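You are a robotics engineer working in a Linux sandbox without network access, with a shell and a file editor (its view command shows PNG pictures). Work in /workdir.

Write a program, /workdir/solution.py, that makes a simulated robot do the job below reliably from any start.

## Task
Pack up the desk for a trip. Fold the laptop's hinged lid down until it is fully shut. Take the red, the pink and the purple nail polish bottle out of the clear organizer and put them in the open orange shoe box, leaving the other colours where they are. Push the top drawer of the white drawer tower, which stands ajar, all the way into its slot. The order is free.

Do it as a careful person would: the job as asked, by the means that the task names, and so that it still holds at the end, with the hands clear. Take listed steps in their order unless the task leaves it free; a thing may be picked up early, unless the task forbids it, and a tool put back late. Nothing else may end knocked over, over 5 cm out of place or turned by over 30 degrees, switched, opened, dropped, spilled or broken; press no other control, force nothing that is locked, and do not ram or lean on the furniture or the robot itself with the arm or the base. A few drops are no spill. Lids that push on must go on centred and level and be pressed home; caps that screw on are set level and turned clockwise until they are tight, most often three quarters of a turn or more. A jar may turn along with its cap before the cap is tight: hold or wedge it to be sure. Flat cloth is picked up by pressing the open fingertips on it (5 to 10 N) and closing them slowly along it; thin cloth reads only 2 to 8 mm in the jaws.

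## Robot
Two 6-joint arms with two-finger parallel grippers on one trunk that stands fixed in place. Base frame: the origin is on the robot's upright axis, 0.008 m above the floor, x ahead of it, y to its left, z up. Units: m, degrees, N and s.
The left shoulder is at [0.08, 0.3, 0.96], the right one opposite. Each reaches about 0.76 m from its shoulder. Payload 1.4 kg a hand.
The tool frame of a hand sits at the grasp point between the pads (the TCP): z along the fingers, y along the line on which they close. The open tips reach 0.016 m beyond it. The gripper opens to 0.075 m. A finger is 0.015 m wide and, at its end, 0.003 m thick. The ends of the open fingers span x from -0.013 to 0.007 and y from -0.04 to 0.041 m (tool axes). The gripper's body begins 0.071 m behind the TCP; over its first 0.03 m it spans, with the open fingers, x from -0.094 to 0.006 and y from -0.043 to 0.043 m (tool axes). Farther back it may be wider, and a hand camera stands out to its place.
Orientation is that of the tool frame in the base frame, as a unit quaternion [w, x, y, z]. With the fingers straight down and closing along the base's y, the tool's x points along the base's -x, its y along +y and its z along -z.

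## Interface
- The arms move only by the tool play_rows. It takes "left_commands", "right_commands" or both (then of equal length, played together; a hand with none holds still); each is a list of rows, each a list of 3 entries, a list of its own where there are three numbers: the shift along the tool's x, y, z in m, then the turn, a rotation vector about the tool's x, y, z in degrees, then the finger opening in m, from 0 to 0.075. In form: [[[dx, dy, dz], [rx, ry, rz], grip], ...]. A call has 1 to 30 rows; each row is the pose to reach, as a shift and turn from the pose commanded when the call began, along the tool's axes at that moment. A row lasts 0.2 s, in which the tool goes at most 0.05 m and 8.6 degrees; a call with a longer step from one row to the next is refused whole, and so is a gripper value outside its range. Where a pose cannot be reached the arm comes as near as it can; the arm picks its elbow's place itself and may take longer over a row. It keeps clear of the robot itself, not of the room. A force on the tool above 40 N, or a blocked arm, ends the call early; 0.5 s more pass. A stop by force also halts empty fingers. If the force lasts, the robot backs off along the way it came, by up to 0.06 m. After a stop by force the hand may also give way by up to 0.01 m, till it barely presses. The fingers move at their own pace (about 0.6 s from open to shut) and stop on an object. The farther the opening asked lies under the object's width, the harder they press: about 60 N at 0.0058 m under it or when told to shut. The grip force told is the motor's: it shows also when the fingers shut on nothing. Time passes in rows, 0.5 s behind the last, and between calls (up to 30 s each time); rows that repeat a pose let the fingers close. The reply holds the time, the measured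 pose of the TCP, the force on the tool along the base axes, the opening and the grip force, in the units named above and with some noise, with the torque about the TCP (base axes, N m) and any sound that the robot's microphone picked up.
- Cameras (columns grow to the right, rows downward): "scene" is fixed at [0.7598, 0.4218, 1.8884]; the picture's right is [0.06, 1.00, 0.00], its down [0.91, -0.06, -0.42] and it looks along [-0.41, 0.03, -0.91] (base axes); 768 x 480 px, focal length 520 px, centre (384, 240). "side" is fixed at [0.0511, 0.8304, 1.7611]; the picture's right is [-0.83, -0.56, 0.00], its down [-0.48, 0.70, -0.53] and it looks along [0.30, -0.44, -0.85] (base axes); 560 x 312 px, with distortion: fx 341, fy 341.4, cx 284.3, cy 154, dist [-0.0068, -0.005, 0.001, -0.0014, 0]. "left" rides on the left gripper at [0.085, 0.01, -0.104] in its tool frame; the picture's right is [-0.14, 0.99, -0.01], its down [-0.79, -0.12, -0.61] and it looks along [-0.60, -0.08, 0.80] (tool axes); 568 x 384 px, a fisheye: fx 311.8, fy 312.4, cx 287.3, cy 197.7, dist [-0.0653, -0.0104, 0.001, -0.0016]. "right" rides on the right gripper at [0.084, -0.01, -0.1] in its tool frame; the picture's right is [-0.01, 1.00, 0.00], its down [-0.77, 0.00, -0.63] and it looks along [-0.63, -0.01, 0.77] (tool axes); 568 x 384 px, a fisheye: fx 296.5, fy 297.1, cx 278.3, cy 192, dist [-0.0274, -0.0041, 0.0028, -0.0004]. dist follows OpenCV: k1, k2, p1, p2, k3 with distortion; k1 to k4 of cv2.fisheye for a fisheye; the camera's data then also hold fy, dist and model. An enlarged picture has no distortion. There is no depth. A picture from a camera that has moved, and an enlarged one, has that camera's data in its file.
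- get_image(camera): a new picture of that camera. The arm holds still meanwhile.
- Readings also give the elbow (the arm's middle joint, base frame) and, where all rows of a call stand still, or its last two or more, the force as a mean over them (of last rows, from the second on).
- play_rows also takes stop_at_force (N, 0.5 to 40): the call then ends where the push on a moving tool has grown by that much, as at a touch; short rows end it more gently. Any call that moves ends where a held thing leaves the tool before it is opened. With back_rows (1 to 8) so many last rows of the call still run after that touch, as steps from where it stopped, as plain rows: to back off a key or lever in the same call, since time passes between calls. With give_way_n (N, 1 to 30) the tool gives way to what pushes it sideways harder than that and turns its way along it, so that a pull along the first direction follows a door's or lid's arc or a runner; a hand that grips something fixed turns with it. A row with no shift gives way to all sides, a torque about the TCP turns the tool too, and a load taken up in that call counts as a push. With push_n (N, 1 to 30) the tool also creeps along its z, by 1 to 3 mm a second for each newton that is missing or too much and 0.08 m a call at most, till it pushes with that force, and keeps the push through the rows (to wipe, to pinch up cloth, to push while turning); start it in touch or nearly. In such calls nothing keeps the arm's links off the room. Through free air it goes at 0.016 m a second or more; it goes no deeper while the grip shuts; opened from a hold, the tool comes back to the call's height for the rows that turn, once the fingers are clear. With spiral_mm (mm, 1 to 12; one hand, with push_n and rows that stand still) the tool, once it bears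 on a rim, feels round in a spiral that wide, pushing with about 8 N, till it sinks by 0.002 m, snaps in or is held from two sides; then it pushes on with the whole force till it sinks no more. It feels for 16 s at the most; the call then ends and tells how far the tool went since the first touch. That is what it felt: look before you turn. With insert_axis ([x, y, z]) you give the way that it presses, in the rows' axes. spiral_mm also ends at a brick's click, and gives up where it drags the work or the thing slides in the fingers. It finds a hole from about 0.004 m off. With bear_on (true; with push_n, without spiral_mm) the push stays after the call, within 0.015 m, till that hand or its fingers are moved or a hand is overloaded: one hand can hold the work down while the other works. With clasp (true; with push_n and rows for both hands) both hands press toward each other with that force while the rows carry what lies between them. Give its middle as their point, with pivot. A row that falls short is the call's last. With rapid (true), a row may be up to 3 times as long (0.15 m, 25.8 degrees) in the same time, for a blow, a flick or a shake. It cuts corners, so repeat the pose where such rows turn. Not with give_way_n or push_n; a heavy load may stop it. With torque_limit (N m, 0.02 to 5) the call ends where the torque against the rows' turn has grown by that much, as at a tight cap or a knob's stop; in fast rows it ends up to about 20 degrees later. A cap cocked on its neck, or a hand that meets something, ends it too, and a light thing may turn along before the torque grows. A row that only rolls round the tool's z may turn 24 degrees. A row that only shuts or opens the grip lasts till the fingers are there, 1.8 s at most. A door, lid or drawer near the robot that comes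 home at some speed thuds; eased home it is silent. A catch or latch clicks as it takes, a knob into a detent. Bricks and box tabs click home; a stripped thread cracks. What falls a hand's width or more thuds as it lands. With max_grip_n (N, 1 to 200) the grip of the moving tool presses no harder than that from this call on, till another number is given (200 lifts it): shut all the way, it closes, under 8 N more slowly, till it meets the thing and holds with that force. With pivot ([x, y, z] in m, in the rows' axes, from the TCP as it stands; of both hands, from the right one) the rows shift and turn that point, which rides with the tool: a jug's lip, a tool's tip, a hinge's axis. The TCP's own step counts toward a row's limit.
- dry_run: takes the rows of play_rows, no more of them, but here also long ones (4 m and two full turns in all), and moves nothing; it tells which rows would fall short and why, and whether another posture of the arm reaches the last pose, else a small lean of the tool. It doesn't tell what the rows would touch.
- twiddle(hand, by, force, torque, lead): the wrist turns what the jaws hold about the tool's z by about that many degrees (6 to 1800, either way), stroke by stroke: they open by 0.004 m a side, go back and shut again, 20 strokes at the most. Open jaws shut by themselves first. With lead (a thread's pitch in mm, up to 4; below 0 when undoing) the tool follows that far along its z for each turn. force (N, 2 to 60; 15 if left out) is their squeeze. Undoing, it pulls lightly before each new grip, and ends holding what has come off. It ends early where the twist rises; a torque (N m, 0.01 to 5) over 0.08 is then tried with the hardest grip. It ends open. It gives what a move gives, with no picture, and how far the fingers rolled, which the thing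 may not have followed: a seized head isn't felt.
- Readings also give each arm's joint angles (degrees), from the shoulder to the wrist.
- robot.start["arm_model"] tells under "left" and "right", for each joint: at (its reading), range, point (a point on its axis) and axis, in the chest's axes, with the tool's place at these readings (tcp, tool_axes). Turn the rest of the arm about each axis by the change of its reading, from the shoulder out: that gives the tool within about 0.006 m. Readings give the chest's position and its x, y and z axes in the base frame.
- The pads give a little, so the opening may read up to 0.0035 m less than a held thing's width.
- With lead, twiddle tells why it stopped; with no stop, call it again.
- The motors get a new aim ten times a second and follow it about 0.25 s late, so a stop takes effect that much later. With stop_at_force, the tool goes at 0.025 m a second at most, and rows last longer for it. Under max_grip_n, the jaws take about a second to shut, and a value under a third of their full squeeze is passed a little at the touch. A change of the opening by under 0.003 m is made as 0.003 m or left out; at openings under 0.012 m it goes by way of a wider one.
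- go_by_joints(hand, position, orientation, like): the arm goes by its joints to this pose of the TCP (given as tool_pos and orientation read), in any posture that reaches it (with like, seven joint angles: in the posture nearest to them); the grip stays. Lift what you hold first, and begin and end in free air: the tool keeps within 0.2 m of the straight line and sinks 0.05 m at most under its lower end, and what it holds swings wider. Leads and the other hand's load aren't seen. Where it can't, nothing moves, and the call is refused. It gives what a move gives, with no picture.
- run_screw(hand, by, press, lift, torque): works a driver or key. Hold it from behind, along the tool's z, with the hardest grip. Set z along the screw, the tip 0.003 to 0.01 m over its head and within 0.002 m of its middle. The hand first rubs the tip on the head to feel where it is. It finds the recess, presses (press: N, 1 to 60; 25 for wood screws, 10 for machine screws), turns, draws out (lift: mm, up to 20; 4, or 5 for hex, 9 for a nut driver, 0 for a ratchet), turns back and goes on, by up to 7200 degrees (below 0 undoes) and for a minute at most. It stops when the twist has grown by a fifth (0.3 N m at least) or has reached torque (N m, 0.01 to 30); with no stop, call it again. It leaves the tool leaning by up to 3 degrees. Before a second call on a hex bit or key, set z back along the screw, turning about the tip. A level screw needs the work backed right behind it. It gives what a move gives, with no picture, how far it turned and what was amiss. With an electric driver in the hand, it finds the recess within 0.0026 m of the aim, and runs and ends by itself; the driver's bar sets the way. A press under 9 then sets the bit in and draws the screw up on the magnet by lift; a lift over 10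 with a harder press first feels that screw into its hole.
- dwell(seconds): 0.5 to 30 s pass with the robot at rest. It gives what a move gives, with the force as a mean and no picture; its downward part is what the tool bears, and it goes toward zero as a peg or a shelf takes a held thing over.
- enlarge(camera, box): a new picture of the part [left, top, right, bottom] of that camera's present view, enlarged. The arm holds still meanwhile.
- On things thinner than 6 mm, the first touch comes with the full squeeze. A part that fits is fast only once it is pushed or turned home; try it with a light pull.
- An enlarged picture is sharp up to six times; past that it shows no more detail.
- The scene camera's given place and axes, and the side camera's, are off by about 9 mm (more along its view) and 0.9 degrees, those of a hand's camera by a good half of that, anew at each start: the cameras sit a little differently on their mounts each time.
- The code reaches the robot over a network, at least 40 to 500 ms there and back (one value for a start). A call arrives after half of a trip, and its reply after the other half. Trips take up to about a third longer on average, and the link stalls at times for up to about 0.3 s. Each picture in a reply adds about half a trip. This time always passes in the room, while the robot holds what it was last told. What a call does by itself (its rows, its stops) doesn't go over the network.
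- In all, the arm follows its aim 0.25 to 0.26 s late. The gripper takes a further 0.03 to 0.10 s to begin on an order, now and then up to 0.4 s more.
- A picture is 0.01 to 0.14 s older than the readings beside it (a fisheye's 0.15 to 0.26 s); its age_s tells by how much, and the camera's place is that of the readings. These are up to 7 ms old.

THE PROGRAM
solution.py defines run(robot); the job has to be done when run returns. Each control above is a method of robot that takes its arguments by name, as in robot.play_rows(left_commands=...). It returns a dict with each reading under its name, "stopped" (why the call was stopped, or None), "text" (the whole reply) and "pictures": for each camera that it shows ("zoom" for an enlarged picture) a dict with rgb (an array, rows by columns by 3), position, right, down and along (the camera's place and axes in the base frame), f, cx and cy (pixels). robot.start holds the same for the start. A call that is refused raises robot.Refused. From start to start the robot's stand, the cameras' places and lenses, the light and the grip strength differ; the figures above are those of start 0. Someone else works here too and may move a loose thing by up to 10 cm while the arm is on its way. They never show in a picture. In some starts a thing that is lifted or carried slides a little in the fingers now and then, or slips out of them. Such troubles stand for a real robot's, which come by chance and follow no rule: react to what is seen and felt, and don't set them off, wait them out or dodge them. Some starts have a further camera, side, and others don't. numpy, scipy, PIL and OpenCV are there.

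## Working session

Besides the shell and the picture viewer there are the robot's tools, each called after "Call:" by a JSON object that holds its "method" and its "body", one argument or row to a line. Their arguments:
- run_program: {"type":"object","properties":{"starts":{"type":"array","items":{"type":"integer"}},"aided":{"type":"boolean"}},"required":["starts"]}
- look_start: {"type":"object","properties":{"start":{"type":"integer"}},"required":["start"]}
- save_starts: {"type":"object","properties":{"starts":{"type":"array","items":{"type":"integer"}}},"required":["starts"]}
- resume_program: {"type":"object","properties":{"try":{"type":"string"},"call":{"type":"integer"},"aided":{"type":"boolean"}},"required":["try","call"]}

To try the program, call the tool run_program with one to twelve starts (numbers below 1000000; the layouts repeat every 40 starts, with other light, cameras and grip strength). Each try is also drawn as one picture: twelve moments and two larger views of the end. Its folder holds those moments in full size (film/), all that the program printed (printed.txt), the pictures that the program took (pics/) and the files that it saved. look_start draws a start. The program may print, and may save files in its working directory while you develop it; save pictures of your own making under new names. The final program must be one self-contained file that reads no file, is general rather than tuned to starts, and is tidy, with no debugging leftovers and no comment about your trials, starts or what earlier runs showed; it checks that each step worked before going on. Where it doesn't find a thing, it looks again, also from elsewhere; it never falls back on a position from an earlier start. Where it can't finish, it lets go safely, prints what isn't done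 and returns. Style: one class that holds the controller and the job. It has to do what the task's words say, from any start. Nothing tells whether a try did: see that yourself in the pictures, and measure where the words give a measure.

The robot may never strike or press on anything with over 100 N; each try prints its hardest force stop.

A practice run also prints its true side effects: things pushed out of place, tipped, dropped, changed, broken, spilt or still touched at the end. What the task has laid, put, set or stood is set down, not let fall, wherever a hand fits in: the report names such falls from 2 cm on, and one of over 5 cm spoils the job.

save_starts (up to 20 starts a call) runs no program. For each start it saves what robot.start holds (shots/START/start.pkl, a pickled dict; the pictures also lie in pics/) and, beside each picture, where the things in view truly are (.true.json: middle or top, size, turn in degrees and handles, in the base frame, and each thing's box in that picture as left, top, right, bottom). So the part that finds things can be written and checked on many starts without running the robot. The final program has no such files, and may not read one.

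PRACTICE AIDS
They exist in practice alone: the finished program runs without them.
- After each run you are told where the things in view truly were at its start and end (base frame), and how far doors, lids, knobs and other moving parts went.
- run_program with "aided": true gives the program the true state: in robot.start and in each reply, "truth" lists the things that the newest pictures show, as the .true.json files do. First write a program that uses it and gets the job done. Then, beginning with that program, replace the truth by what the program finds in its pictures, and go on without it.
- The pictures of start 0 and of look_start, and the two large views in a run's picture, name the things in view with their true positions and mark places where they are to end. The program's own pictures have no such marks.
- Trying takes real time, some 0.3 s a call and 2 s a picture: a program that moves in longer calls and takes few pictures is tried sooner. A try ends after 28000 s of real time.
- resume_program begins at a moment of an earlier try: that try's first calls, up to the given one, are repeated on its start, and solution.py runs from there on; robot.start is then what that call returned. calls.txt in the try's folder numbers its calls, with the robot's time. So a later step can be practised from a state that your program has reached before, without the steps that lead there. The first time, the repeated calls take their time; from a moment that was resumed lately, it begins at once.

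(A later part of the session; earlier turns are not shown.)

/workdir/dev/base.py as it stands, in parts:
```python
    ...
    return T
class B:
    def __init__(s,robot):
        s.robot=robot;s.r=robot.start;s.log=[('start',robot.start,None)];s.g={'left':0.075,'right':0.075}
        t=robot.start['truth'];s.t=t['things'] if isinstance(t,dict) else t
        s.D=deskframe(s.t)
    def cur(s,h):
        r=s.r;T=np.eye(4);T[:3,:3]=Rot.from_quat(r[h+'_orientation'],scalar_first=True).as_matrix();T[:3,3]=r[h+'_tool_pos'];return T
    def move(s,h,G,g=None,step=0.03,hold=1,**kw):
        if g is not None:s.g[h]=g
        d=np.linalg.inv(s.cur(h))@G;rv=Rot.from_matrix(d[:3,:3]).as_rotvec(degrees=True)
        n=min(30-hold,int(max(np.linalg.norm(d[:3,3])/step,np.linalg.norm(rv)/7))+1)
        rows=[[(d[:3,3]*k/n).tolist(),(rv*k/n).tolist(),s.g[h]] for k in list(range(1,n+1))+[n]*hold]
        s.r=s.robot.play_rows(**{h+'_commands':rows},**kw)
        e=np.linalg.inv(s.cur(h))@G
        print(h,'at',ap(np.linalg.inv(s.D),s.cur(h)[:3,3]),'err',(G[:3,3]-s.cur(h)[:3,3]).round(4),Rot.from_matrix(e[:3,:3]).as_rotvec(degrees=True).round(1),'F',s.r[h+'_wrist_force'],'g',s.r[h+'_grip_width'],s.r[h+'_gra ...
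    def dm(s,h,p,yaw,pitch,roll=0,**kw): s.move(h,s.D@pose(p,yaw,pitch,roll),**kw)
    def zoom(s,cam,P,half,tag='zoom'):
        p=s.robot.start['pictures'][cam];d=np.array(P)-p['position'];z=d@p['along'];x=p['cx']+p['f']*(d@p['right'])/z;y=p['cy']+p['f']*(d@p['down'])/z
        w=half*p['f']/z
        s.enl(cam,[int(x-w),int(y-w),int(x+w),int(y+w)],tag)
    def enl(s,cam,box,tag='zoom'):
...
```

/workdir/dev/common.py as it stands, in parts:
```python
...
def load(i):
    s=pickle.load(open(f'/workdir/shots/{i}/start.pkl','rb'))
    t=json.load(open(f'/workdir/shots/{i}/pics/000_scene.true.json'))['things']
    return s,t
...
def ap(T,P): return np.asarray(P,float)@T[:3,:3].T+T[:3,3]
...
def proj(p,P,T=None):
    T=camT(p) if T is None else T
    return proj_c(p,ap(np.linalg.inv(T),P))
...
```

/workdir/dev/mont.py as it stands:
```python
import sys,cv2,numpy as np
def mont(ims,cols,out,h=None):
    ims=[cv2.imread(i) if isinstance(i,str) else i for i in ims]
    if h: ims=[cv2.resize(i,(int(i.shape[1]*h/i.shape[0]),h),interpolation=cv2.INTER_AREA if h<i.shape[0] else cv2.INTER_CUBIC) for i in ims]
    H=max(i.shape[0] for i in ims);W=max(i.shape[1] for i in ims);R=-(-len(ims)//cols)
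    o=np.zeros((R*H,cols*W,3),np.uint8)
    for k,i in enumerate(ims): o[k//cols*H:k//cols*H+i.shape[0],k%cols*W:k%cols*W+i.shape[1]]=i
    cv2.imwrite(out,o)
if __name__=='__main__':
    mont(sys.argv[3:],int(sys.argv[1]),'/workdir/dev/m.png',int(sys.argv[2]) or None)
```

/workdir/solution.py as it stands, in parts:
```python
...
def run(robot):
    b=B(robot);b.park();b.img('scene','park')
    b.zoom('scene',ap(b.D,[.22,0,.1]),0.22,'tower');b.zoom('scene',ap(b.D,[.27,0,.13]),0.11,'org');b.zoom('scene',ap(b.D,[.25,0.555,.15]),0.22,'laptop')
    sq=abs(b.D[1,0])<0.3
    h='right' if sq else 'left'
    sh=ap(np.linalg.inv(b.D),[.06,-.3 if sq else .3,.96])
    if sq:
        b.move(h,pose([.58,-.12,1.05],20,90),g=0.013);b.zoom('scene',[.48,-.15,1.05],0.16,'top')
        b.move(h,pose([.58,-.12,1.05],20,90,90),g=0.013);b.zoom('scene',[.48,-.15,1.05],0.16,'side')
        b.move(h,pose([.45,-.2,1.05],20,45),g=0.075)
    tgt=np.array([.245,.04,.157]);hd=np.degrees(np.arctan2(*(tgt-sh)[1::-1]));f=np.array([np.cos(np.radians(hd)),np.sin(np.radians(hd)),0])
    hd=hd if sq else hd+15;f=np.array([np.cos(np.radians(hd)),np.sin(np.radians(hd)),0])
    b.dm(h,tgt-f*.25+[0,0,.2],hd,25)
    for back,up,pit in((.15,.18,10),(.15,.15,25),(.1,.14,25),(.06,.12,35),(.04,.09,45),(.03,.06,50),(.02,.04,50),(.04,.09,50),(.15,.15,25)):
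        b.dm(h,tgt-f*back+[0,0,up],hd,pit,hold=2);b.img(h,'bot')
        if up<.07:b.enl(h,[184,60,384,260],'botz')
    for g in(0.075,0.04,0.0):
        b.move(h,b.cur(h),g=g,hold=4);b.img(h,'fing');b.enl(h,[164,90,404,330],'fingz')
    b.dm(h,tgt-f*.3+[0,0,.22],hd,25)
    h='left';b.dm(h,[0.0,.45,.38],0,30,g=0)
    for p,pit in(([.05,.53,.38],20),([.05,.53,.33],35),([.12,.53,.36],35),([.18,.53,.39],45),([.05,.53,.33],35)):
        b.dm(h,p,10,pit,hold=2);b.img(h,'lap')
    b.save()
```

Call:
{"method": "run_program", "body": {
  "starts": [9,3],
  "aided": true
}}

```text
start 9: the program ran to its end; ended at 61 s after 55 calls; force stops 0; side effects: none; picture: runs/004_start9/film.png
truly, at the start (base frame, m): laptop lid middle [0.709, 0.421, 0.887], turned to 74.7 degrees (shut 0.0, open 125.0); nail polish bottle middle [0.676, -0.058, 0.794], turned -11.0 degrees; shoe box middle [0.704, 0.13, 0.818], turned 4.0 degrees; nail polish bottle middle [0.683, -0.103, 0.794], turned 44.0 degrees; nail polish bottle middle [0.682, -0.141, 0.794], turned 78.0 degrees; top drawer tower drawer middle [0.614, -0.142, 0.642], slid to 0.05 (shut 0.0, open 0.274); nail polish bottle middle [0.694, -0.216, 0.794], turned -84.0 degrees; thread spool middle [0.581, -0.21, 0.628], turned -93.0 degrees; nail polish bottle middle [0.69, -0.18, 0.794], turned -84.0 degrees; thread spool middle [0.578, -0.164, 0.628], turned -77.0 degrees; thread spool middle [0.579, -0.117, 0.628], turned -88.0 degrees; thread spool middle [0.526, -0.077, 0.628], turned -79.0 degrees; nail polish bottle middle [0.739, -0.213, 0.794], turned -84.0 degrees; nail polish bottle middle [0.735, -0.175, 0.794], turned -84.0 degrees; laptop middle [0.627, 0.415, 0.771], turned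 -86.0 degrees; nail polish bottle middle [0.731, -0.139, 0.794], turned -84.0 degrees
truly, at the end (base frame, m): laptop lid middle [0.709, 0.421, 0.887], turned to 74.7 degrees (shut 0.0, open 125.0); nail polish bottle middle [0.676, -0.058, 0.794], turned -11.0 degrees; shoe box middle [0.704, 0.13, 0.818], turned 4.0 degrees; nail polish bottle middle [0.683, -0.103, 0.794], turned 44.0 degrees; nail polish bottle middle [0.682, -0.141, 0.794], turned 78.0 degrees; top drawer tower drawer middle [0.614, -0.142, 0.642], slid to 0.05 (shut 0.0, open 0.274); laptop middle [0.627, 0.415, 0.771], turned -86.0 degrees; nail polish bottle middle [0.69, -0.18, 0.794], turned -84.0 degrees; nail polish bottle middle [0.694, -0.216, 0.794], turned -84.0 degrees; nail polish bottle middle [0.735, -0.175, 0.794], turned -84.0 degrees; nail polish bottle middle [0.731, -0.139, 0.794], turned -84.0 degrees; nail polish bottle middle [0.739, -0.213, 0.794], turned -84.0 degrees; nail polish bottle middle [0.727, -0.099, 0.794], turned -84.0 degrees; thread spool middle [0.524, -0.214, 0.628], turned -78.0 degrees; thread spool middle [0.532, -0.169, 0.628], turned -99.0 degrees; thread spool middle [0.525, -0.123, 0.628], turned -100.0 degrees
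truly, parts that move: laptop lid turns from 0 (shut) to 125 (open) degrees: 74.7 at the start, 74.7 to 74.7 on the way, 74.7 at the end; top drawer tower drawer slides from 0 (shut) to 274 (open) mm: 50 at the start, 50 to 50 on the way, 50 at the end
0, -0.3] g 0.0747 0.0 21.1 None []
right at [-0.001  -0.0216  0.3633] err [ 0.0035  0.0008 -0.0063] [-0.4  1.   0.5] F [-3.9, -2.4, -2.3] g 0.0747 0.0 22.5 None []
right at [ 0.0772 -0.0036  0.3468] err [ 0.0218  0.0085 -0.0098] [-0.4  9.3  0.4] F [-12.3, -4.5, -7.3] g 0.0747 0.1 23.9 None []
right at [0.0843 0.0022 0.2989] err [0.0152 0.0023 0.0081] [-0.1 -4.1 -0.1] F [7.3, 2.9, 2.0] g 0.0747 0.0 25.7 None []
right at [0.1347 0.0082 0.3066] err [ 0.0128  0.0083 -0.0096] [-0.3  0.7 -0.2] F [-0.1, -1.2, 0.3] g 0.0747 0.1 27.2 None []
right at [0.1834 0.0245 0.2756] err [0.0033 0.0011 0.0014] [ 0.1 -1.1 -0.2] F [-4.0, -1.6, -0.2] g 0.0747 0.0 29.2 None []
right at [0.2062 0.0351 0.2343] err [ 0.0003 -0.0048  0.0127] [ 0.2 -1.  -0.2] F [6.9, 2.7, 0.3] g 0.0747 0.0 31.0 None []
right at [0.2153 0.0327 0.2164] err [0.0006 0.     0.0006] [ 0.2 -0.3 -0.1] F [6.5, 2.6, -1.4] g 0.0747 0.0 32.6 None []
right at [0.2264 0.0353 0.211 ] err [-0.0008 -0.0002 -0.014 ] [ 0.2  1.5 -0. ] F [-6.9, -1.7, 0.9] g 0.0747 0.1 34.4 None []
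right at [0.2057 0.0299 0.232 ] err [0.0005 0.0004 0.015 ] [ 0.1 -1.3  0.2] F [0.0, 0.4, -1.0] g 0.0747 0.1 36.5 None []
right at [0.0988 0.0031 0.3101] err [ 0.0008  0.0003 -0.0031] [-0.2  0.4 -0. ] F [-3.6, -2.3, -3.1] g 0.0747 0.0 38.8 None []
right at [0.0988 0.0032 0.3102] err [ 0.     -0.0001 -0.0001] [ 0. -0.  0.] F [-1.5, -0.7, -2.1] g 0.0747 0.1 40.8 None []
right at [0.0992 0.0034 0.3114] err [-0.0004 -0.0002 -0.0012] [-0.   0.2  0. ] F [-2.7, -0.7, -2.3] g 0.0398 0.0 43.2 None []
right at [0.0995 0.0032 0.3116] err [-0.0003  0.0002 -0.0002] [ 0. -0. -0.] F [2.8, 0.8, 2.1] g 0.0 39.3 45.7 None []
right at [-0.0441 -0.0326  0.3791] err [-0.0018 -0.0007 -0.0021] [-0.2  0.2 -0.1] F [3.9, 1.4, 2.1] g 0.0 39.1 48.4 None []
left at [-0.0024  0.4424  0.3831] err [ 0.0018  0.0077 -0.0031] [-0.7  0.1 -0.5] F [-4.5, 0.7, -3.3] g 0.0 39.2 50.8 None []
left at [0.0547 0.5319 0.3821] err [-0.0045 -0.0022 -0.0021] [0.2 1.1 0.6] F [-5.1, -2.0, -3.7] g 0.0 39.7 52.7 None []
left at [0.0505 0.5312 0.3252] err [-0.0004 -0.0012  0.0048] [-0.1 -1.3  0.1] F [4.3, 1.2, 0.7] g 0.0 39.2 54.5 None []
left at [0.1168 0.531  0.3656] err [ 0.0033 -0.0007 -0.0056] [-0.4  0.8 -0.3] F [-3.8, -0.6, -2.1] g 0.0 39.0 56.5 None []
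left at [0.1775 0.5308 0.3885] err [ 0.0025 -0.0006  0.0015] [ 0.4 -0.3 -0.1] F [-0.9, 0.4, -0.3] g 0.0 38.8 58.4 None []
left at [0.0559 0.5292 0.3278] err [-0.0059  0.0004  0.0022] [ 0.1 -0.3  0.2] F [3.4, -0.3, 0.3] g 0.0 39.3 60.8 None []

start 3: the program ran to its end; ended at 53 s after 52 calls; force stops 0; side effects: none; picture: runs/004_start3/film.png
truly, at the start (base frame, m): laptop lid middle [0.228, 0.715, 0.872], turned to 65.4 degrees (shut 0.0, open 125.0); nail polish bottle middle [0.554, 0.393, 0.783], turned 137.0 degrees; shoe box middle [0.438, 0.515, 0.81], turned 48.0 degrees; nail polish bottle middle [0.573, 0.358, 0.783], turned 31.0 degrees; nail polish bottle middle [0.601, 0.331, 0.783], turned -70.0 degrees; top drawer tower drawer middle [0.562, 0.257, 0.632], slid to 0.05 (shut 0.0, open 0.274); laptop middle [0.184, 0.666, 0.761], turned -42.0 degrees; rent card middle [-0.126, 0.957, 0.754], turned 46.0 degrees
truly, at the end (base frame, m): laptop lid middle [0.228, 0.715, 0.872], turned to 65.4 degrees (shut 0.0, open 125.0); nail polish bottle middle [0.554, 0.393, 0.783], turned 137.0 degrees; shoe box middle [0.438, 0.515, 0.81], turned 48.0 degrees; nail polish bottle middle [0.573, 0.358, 0.783], turned 31.0 degrees; nail polish bottle middle [0.601, 0.331, 0.783], turned -70.0 degrees; top drawer tower drawer middle [0.562, 0.257, 0.632], slid to 0.05 (shut 0.0, open 0.274); laptop middle [0.184, 0.666, 0.761], turned -42.0 degrees
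truly, parts that move: laptop lid turns from 0 (shut) to 125 (open) degrees: 65.4 at the start, 65.4 to 65.4 on the way, 65.4 at the end; top drawer tower drawer slides from 0 (shut) to 274 (open) mm: 50 at the start, 50 to 50 on the way, 50 at the end
.9 None []
refused 549 is not a number from 0 to 480
refused 497 is not a number from 0 to 480
left at [0.0224 0.1597 0.3576] err [ 0.0017  0.0037 -0.0006] [-0.7 -0.  -1.1] F [-2.9, 0.0, -2.5] g 0.075 0.0 16.2 None []
left at [0.1164 0.1115 0.3403] err [-0.0026 -0.0013 -0.0033] [0.2 0.8 1.2] F [-4.6, 0.3, -3.1] g 0.075 0.1 18.1 None []
left at [0.1146 0.1129 0.3028] err [-0.0004 -0.0009  0.0042] [-0.2 -1.4  0. ] F [4.6, 1.2, 1.4] g 0.075 0.1 20.0 None []
left at [0.1548 0.0893 0.3006] err [ 0.0024  0.0013 -0.0036] [-0.2  0.8 -0.4] F [-3.9, -0.2, -0.9] g 0.075 0.1 21.6 None []
left at [0.1941 0.0659 0.2827] err [-0.0034  0.0009 -0.0057] [-0.4  0.3  0. ] F [-1.1, -0.5, 2.1] g 0.075 0.1 23.2 None []
left at [0.2121 0.0607 0.2452] err [-0.0004 -0.0024  0.0018] [0.3 0.2 0.1] F [-0.1, 0.6, 0.8] g 0.075 0.2 24.8 None []
left at [0.2191 0.0563 0.2161] err [ 0.0011 -0.0015  0.0009] [ 0.3 -0.6  0.3] F [0.6, 1.4, 1.2] g 0.075 0.0 26.3 None []
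left at [0.2252 0.0515 0.1936] err [0.0029 0.0005 0.0034] [ 0.2 -0.1 -0.4] F [-2.3, 0.4, 1.0] g 0.075 0.0 28.0 None []
left at [0.2133 0.0596 0.2431] err [-0.0021 -0.0026  0.0039] [-0.  -0.2 -0.3] F [2.4, 0.4, -1.0] g 0.075 0.0 29.8 None []
left at [0.1123 0.114  0.3034] err [0.002  0.0001 0.0036] [ 0.6 -0.4 -0.5] F [0.7, 1.3, -2.6] g 0.075 0.1 32.0 None []
left at [0.1123 0.114  0.3034] err [0. 0. 0.] [-0.  0. -0.] F [1.2, 0.8, -1.6] g 0.075 0.1 33.9 None []
left at [0.1122 0.1139 0.3033] err [0.     0.0001 0.0001] [-0.1 -0.   0.1] F [1.1, 0.1, -1.3] g 0.04 0.0 36.1 None []
left at [0.1119 0.114  0.3034] err [ 0.0003  0.0002 -0.0001] [-0.1 -0.1  0. ] F [0.6, 0.4, -2.2] g 0.0 39.2 38.3 None []
left at [-0.0179  0.1806  0.3826] err [-0.0031  0.0032 -0.0056] [-0.7  0.9  0.1] F [2.2, -0.3, 2.4] g 0.0 38.9 40.8 None []
left at [-0.002   0.4559  0.3807] err [ 0.0057 -0.0025 -0.0007] [ 0.9  0.3 -0.8] F [-1.9, 0.0, 1.2] g 0.0 39.3 43.4 None []
left at [0.0485 0.5251 0.3759] err [-0.0027  0.0044  0.0041] [-1.1 -0.4  0.4] F [1.4, -2.1, -3.0] g 0.0 40.0 45.2 None []
left at [0.0512 0.5322 0.3328] err [ 0.0008 -0.0023 -0.0028] [ 0.3 -0.4  0.1] F [1.0, 0.7, 2.9] g 0.0 39.3 47.1 None []
left at [0.1162 0.5297 0.3562] err [0.0023 0.003  0.0038] [ 0.  -0.1  0.2] F [-1.5, -2.3, -2.4] g 0.0 39.8 49.0 None []
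left at [0.1797 0.5304 0.3903] err [ 0.0005 -0.     -0.0003] [-0.  -0.3 -0.3] F [-1.0, -1.3, -0.3] g 0.0 39.1 50.8 None []
left at [0.0552 0.5311 0.3329] err [-0.0027 -0.0046 -0.0029] [0.5 1.1 0.1] F [0.4, 0.1, -0.1] g 0.0 39.3 53.1 None []
```

```bash
cd /workdir/dev && cat > shape.py <<'EOF'
from common import *
from mont import mont
def tool(r,h):
    T=np.eye(4);T[:3,:3]=Rot.from_quat(r[h+'_orientation'],scalar_first=True).as_matrix();T[:3,3]=r[h+'_tool_pos'];return T
if __name__=='__main__':
  L=pickle.load(open('../runs/004_start9/log.pkl','rb'));ims=[]
  for tag,r,st in L:
    if tag.split(':')[0] in('top','side'):
        p=r['pictures']['zoom'];T=tool(st,'right');res=0.0004
        A,Z=np.meshgrid(np.arange(-.15,.13,res),np.arange(-.29,.05,res),indexing='ij')
        P=np.stack([A*0-.05,A,Z],-1) if 'top' in tag else np.stack([A,A*0,Z],-1)
        q=proj(p,ap(T,P)).astype(np.float32);im=cv2.remap(p['rgb'],q[...,0],q[...,1],cv2.INTER_CUBIC)[:,:,::-1]
        im=(255*(im/255.)**0.6).astype(np.uint8).copy()
        for a in np.arange(-.14,.13,.02):
            for z in np.arange(-.28,.05,.02): cv2.circle(im,(int((z+.29)/res),int((a+.15)/res)),4 if abs(a)+abs(z)<1e-6 else 1,(0,255,255),-1)
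        print(tag,ap(np.linalg.inv(T),p['position']));ims.append(im)
  mont(ims,2,'m.png')
  ims=[r['pictures'][list(r['pictures'])[0]]['rgb'][::-1,::-1,::-1] for n in (9,3) for k,(tag,r,st) in enumerate([x for x in pickle.load(open(f'../runs/004_start{n}/log.pkl','rb')) if x[0].split(':')[0] in('bot','botz','fingz','lap')]) if k in (1,5,8,13,15,17)]
  mont(ims,3,'m2.png',384)
EOF
python3 shape.py
```

```text
Traceback (most recent call last):
  File "/workdir/dev/shape.py", line 17, in <module>
    mont(ims,2,'m.png')
    ~~~~^^^^^^^^^^^^^^^
  File "/workdir/dev/mont.py", line 5, in mont
    H=max(i.shape[0] for i in ims);W=max(i.shape[1] for i in ims);R=-(-len(ims)//cols)
ValueError: max() iterable argument is empty
```

View /workdir/dev/m.png

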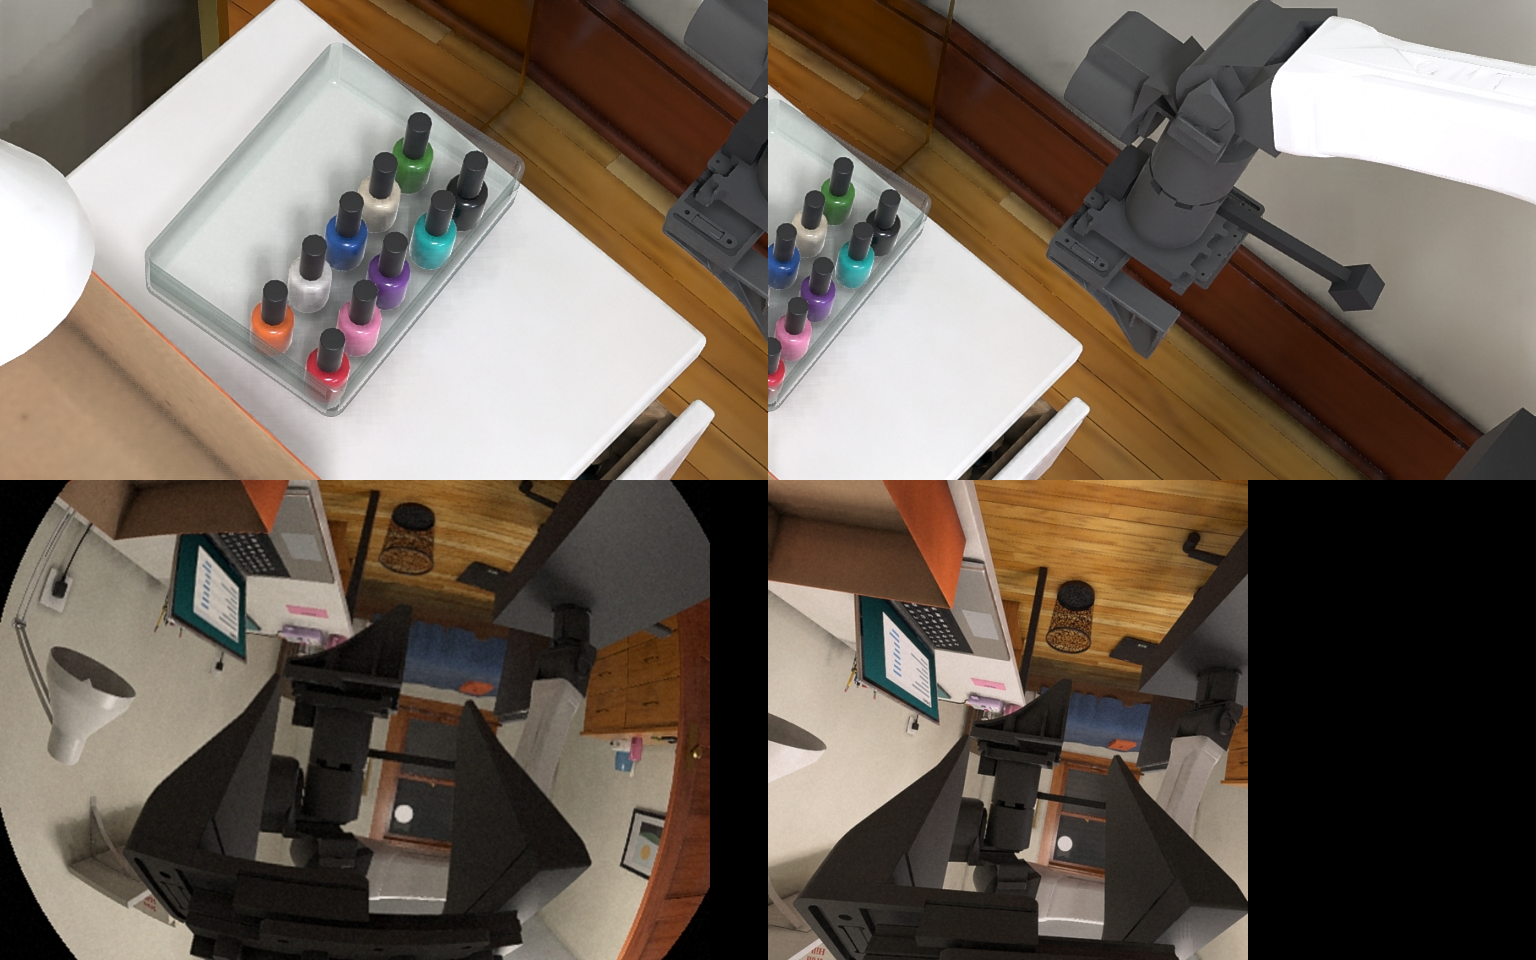

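View /workdir/dev/m2.png

```text
The path /workdir/dev/m2.png does not exist. Please provide a valid path.
```

```bash
cd /workdir/dev && python3 - <<'EOF'
for f in ('base.py','../solution.py'):
    s=open(f).read()
    s=s.replace("[int(x-w),int(y-w),int(x+w),int(y+w)],tag)","[max(0,int(x-w)),max(0,int(y-w)),min(768,int(x+w)),min(480,int(y+w))],tag)")
    s=s.replace("        print(h,'at',","        if V: print(h,'at',").replace("class B:","V=False\nclass B:")
    s=s.replace("((.15,.18,10),(.15,.15,25),(.1,.14,25),(.06,.12,35)","((.2,.18,15),(.15,.15,28),(.1,.14,35),(.06,.12,42)")
    open(f,'w').write(s)
EOF
cp ../solution.py collect1.py
```

```text
(no output)
```

Call:
{"method": "run_program", "body": {
  "starts": [11,20,21],
  "aided": true
}}

```text
start 11: the program ran to its end; ended at 62 s after 56 calls; force stops 0; side effects: none; picture: runs/005_start11/film.png
truly, at the start (base frame, m): laptop lid middle [0.717, 0.438, 0.89], turned to 79.0 degrees (shut 0.0, open 125.0); nail polish bottle middle [0.681, -0.025, 0.794], turned 69.0 degrees; shoe box middle [0.713, 0.146, 0.818], turned 6.0 degrees; nail polish bottle middle [0.698, -0.068, 0.794], turned -138.0 degrees; nail polish bottle middle [0.69, -0.107, 0.794], turned 134.0 degrees; top drawer tower drawer middle [0.632, -0.128, 0.643], slid to 0.05 (shut 0.0, open 0.274); nail polish bottle middle [0.698, -0.196, 0.794], turned -87.0 degrees; thread spool middle [0.601, -0.198, 0.627], turned -92.0 degrees; nail polish bottle middle [0.695, -0.155, 0.794], turned -87.0 degrees; thread spool middle [0.596, -0.151, 0.627], turned -75.0 degrees; nail polish bottle middle [0.746, -0.194, 0.794], turned -87.0 degrees; thread spool middle [0.596, -0.104, 0.627], turned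 -86.0 degrees; laptop middle [0.627, 0.429, 0.772], turned -84.0 degrees; nail polish bottle middle [0.744, -0.152, 0.794], turned -87.0 degrees; thread spool middle [0.591, -0.061, 0.627], turned -82.0 degrees; nail polish bottle middle [0.742, -0.112, 0.794], turned -87.0 degrees
truly, at the end (base frame, m): laptop lid middle [0.717, 0.438, 0.89], turned to 79.0 degrees (shut 0.0, open 125.0); nail polish bottle middle [0.681, -0.025, 0.794], turned 69.0 degrees; shoe box middle [0.713, 0.146, 0.818], turned 6.0 degrees; nail polish bottle middle [0.698, -0.068, 0.794], turned -138.0 degrees; nail polish bottle middle [0.69, -0.107, 0.794], turned 134.0 degrees; top drawer tower drawer middle [0.632, -0.128, 0.643], slid to 0.05 (shut 0.0, open 0.274); laptop middle [0.627, 0.429, 0.772], turned -84.0 degrees; nail polish bottle middle [0.695, -0.155, 0.794], turned -87.0 degrees; nail polish bottle middle [0.698, -0.196, 0.794], turned -87.0 degrees; nail polish bottle middle [0.744, -0.152, 0.794], turned -87.0 degrees; nail polish bottle middle [0.746, -0.194, 0.794], turned -87.0 degrees; nail polish bottle middle [0.742, -0.112, 0.794], turned -87.0 degrees; nail polish bottle middle [0.739, -0.069, 0.794], turned -87.0 degrees; thread spool middle [0.551, -0.158, 0.627], turned -97.0 degrees; thread spool middle [0.542, -0.113, 0.627], turned -98.0 degrees; thread spool middle [0.556, -0.202, 0.627], turned -76.0 degrees
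truly, parts that move: laptop lid turns from 0 (shut) to 125 (open) degrees: 79 at the start, 79 to 79 on the way, 79 at the end; top drawer tower drawer slides from 0 (shut) to 274 (open) mm: 50 at the start, 50 to 50 on the way, 50 at the end; second drawer tower drawer slides from 0 (shut) to 274 (open) mm: 0 at the start, 0 to 0 on the way, 0 at the end; desk lamp switch slides from 0 (shut) to 2 (open) mm: -0 at the start, -0 to -0 on the way, -0 at the end

start 20: the program ran to its end; ended at 58 s after 54 calls; force stops 0; side effects: none; picture: runs/005_start20/film.png
truly, at the start (base frame, m): laptop lid middle [0.719, 0.371, 0.88], turned to 83.1 degrees (shut 0.0, open 125.0); nail polish bottle middle [0.608, -0.074, 0.782], turned -22.0 degrees; shoe box middle [0.652, 0.086, 0.811], turned -5.0 degrees; nail polish bottle middle [0.604, -0.117, 0.782], turned -157.0 degrees; nail polish bottle middle [0.603, -0.158, 0.782], turned 158.0 degrees; top drawer tower drawer middle [0.519, -0.168, 0.632], slid to 0.05 (shut 0.0, open 0.274); nail polish bottle middle [0.593, -0.237, 0.782], turned -97.0 degrees; nail polish bottle middle [0.598, -0.199, 0.782], turned -97.0 degrees; laptop middle [0.621, 0.38, 0.761], turned -95.0 degrees; nail polish bottle middle [0.637, -0.244, 0.782], turned -97.0 degrees; thread spool middle [0.43, -0.226, 0.617], turned -88.0 degrees; nail polish bottle middle [0.642, -0.205, 0.782], turned -97.0 degrees; thread spool middle [0.475, -0.23, 0.617], turned -103.0 degrees; thread spool middle [0.434, -0.182, 0.617], turned -108.0 degrees; thread spool middle [0.48, -0.184, 0.617], turned -86.0 degrees; nail polish bottle middle [0.647, -0.167, 0.782], turned -97.0 degrees
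truly, at the end (base frame, m): laptop lid middle [0.719, 0.371, 0.88], turned to 83.1 degrees (shut 0.0, open 125.0); nail polish bottle middle [0.608, -0.074, 0.782], turned -22.0 degrees; shoe box middle [0.652, 0.086, 0.811], turned -5.0 degrees; nail polish bottle middle [0.604, -0.117, 0.782], turned -157.0 degrees; nail polish bottle middle [0.603, -0.158, 0.782], turned 158.0 degrees; top drawer tower drawer middle [0.519, -0.168, 0.632], slid to 0.05 (shut 0.0, open 0.274); laptop middle [0.621, 0.38, 0.761], turned -95.0 degrees; nail polish bottle middle [0.593, -0.237, 0.782], turned -97.0 degrees; nail polish bottle middle [0.598, -0.199, 0.782], turned -97.0 degrees; nail polish bottle middle [0.637, -0.244, 0.782], turned -97.0 degrees; nail polish bottle middle [0.642, -0.205, 0.782], turned -97.0 degrees; nail polish bottle middle [0.647, -0.167, 0.782], turned -97.0 degrees; thread spool middle [0.43, -0.226, 0.617], turned -88.0 degrees; thread spool middle [0.434, -0.182, 0.617], turned -108.0 degrees; nail polish bottle middle [0.653, -0.126, 0.782], turned -97.0 degrees; thread spool middle [0.434, -0.135, 0.617], turned -109.0 degrees
truly, parts that move: laptop lid turns from 0 (shut) to 125 (open) degrees: 83.1 at the start, 83.1 to 83.1 on the way, 83.1 at the end; top drawer tower drawer slides from 0 (shut) to 274 (open) mm: 50 at the start, 50 to 50 on the way, 50 at the end

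start 21: the program ran to its end; ended at 52 s after 52 calls; force stops 0; side effects: none; picture: runs/005_start21/film.png
truly, at the start (base frame, m): laptop lid middle [0.305, 0.71, 0.884], turned to 68.2 degrees (shut 0.0, open 125.0); nail polish bottle middle [0.607, 0.318, 0.792], turned 29.0 degrees; shoe box middle [0.5, 0.495, 0.824], turned 45.0 degrees; nail polish bottle middle [0.641, 0.299, 0.792], turned -169.0 degrees; nail polish bottle middle [0.67, 0.277, 0.792], turned -7.0 degrees; top drawer tower drawer middle [0.609, 0.23, 0.642], slid to 0.05 (shut 0.0, open 0.274); laptop middle [0.255, 0.66, 0.771], turned -45.0 degrees; rent card middle [-0.038, 0.969, 0.764], turned 43.0 degrees
truly, at the end (base frame, m): laptop lid middle [0.305, 0.71, 0.884], turned to 68.2 degrees (shut 0.0, open 125.0); nail polish bottle middle [0.607, 0.318, 0.792], turned 29.0 degrees; shoe box middle [0.5, 0.495, 0.824], turned 45.0 degrees; nail polish bottle middle [0.641, 0.299, 0.792], turned -169.0 degrees; nail polish bottle middle [0.67, 0.277, 0.792], turned -7.0 degrees; top drawer tower drawer middle [0.609, 0.23, 0.642], slid to 0.05 (shut 0.0, open 0.274); laptop middle [0.255, 0.66, 0.771], turned -45.0 degrees
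truly, parts that move: laptop lid turns from 0 (shut) to 125 (open) degrees: 68.2 at the start, 68.2 to 68.2 on the way, 68.2 at the end; top drawer tower drawer slides from 0 (shut) to 274 (open) mm: 50 at the start, 50 to 50 on the way, 50 at the end
```

```bash
cd /workdir/dev && ls ../runs && sed -i 's#004_start9/log#005_start11/log#' shape.py && python3 shape.py
```

```text
003_start7
004_start3
004_start9
005_start11
005_start20
005_start21
top:scene [-0.8238  0.3575  0.0269]
side:scene [0.3335 0.8188 0.0466]
```

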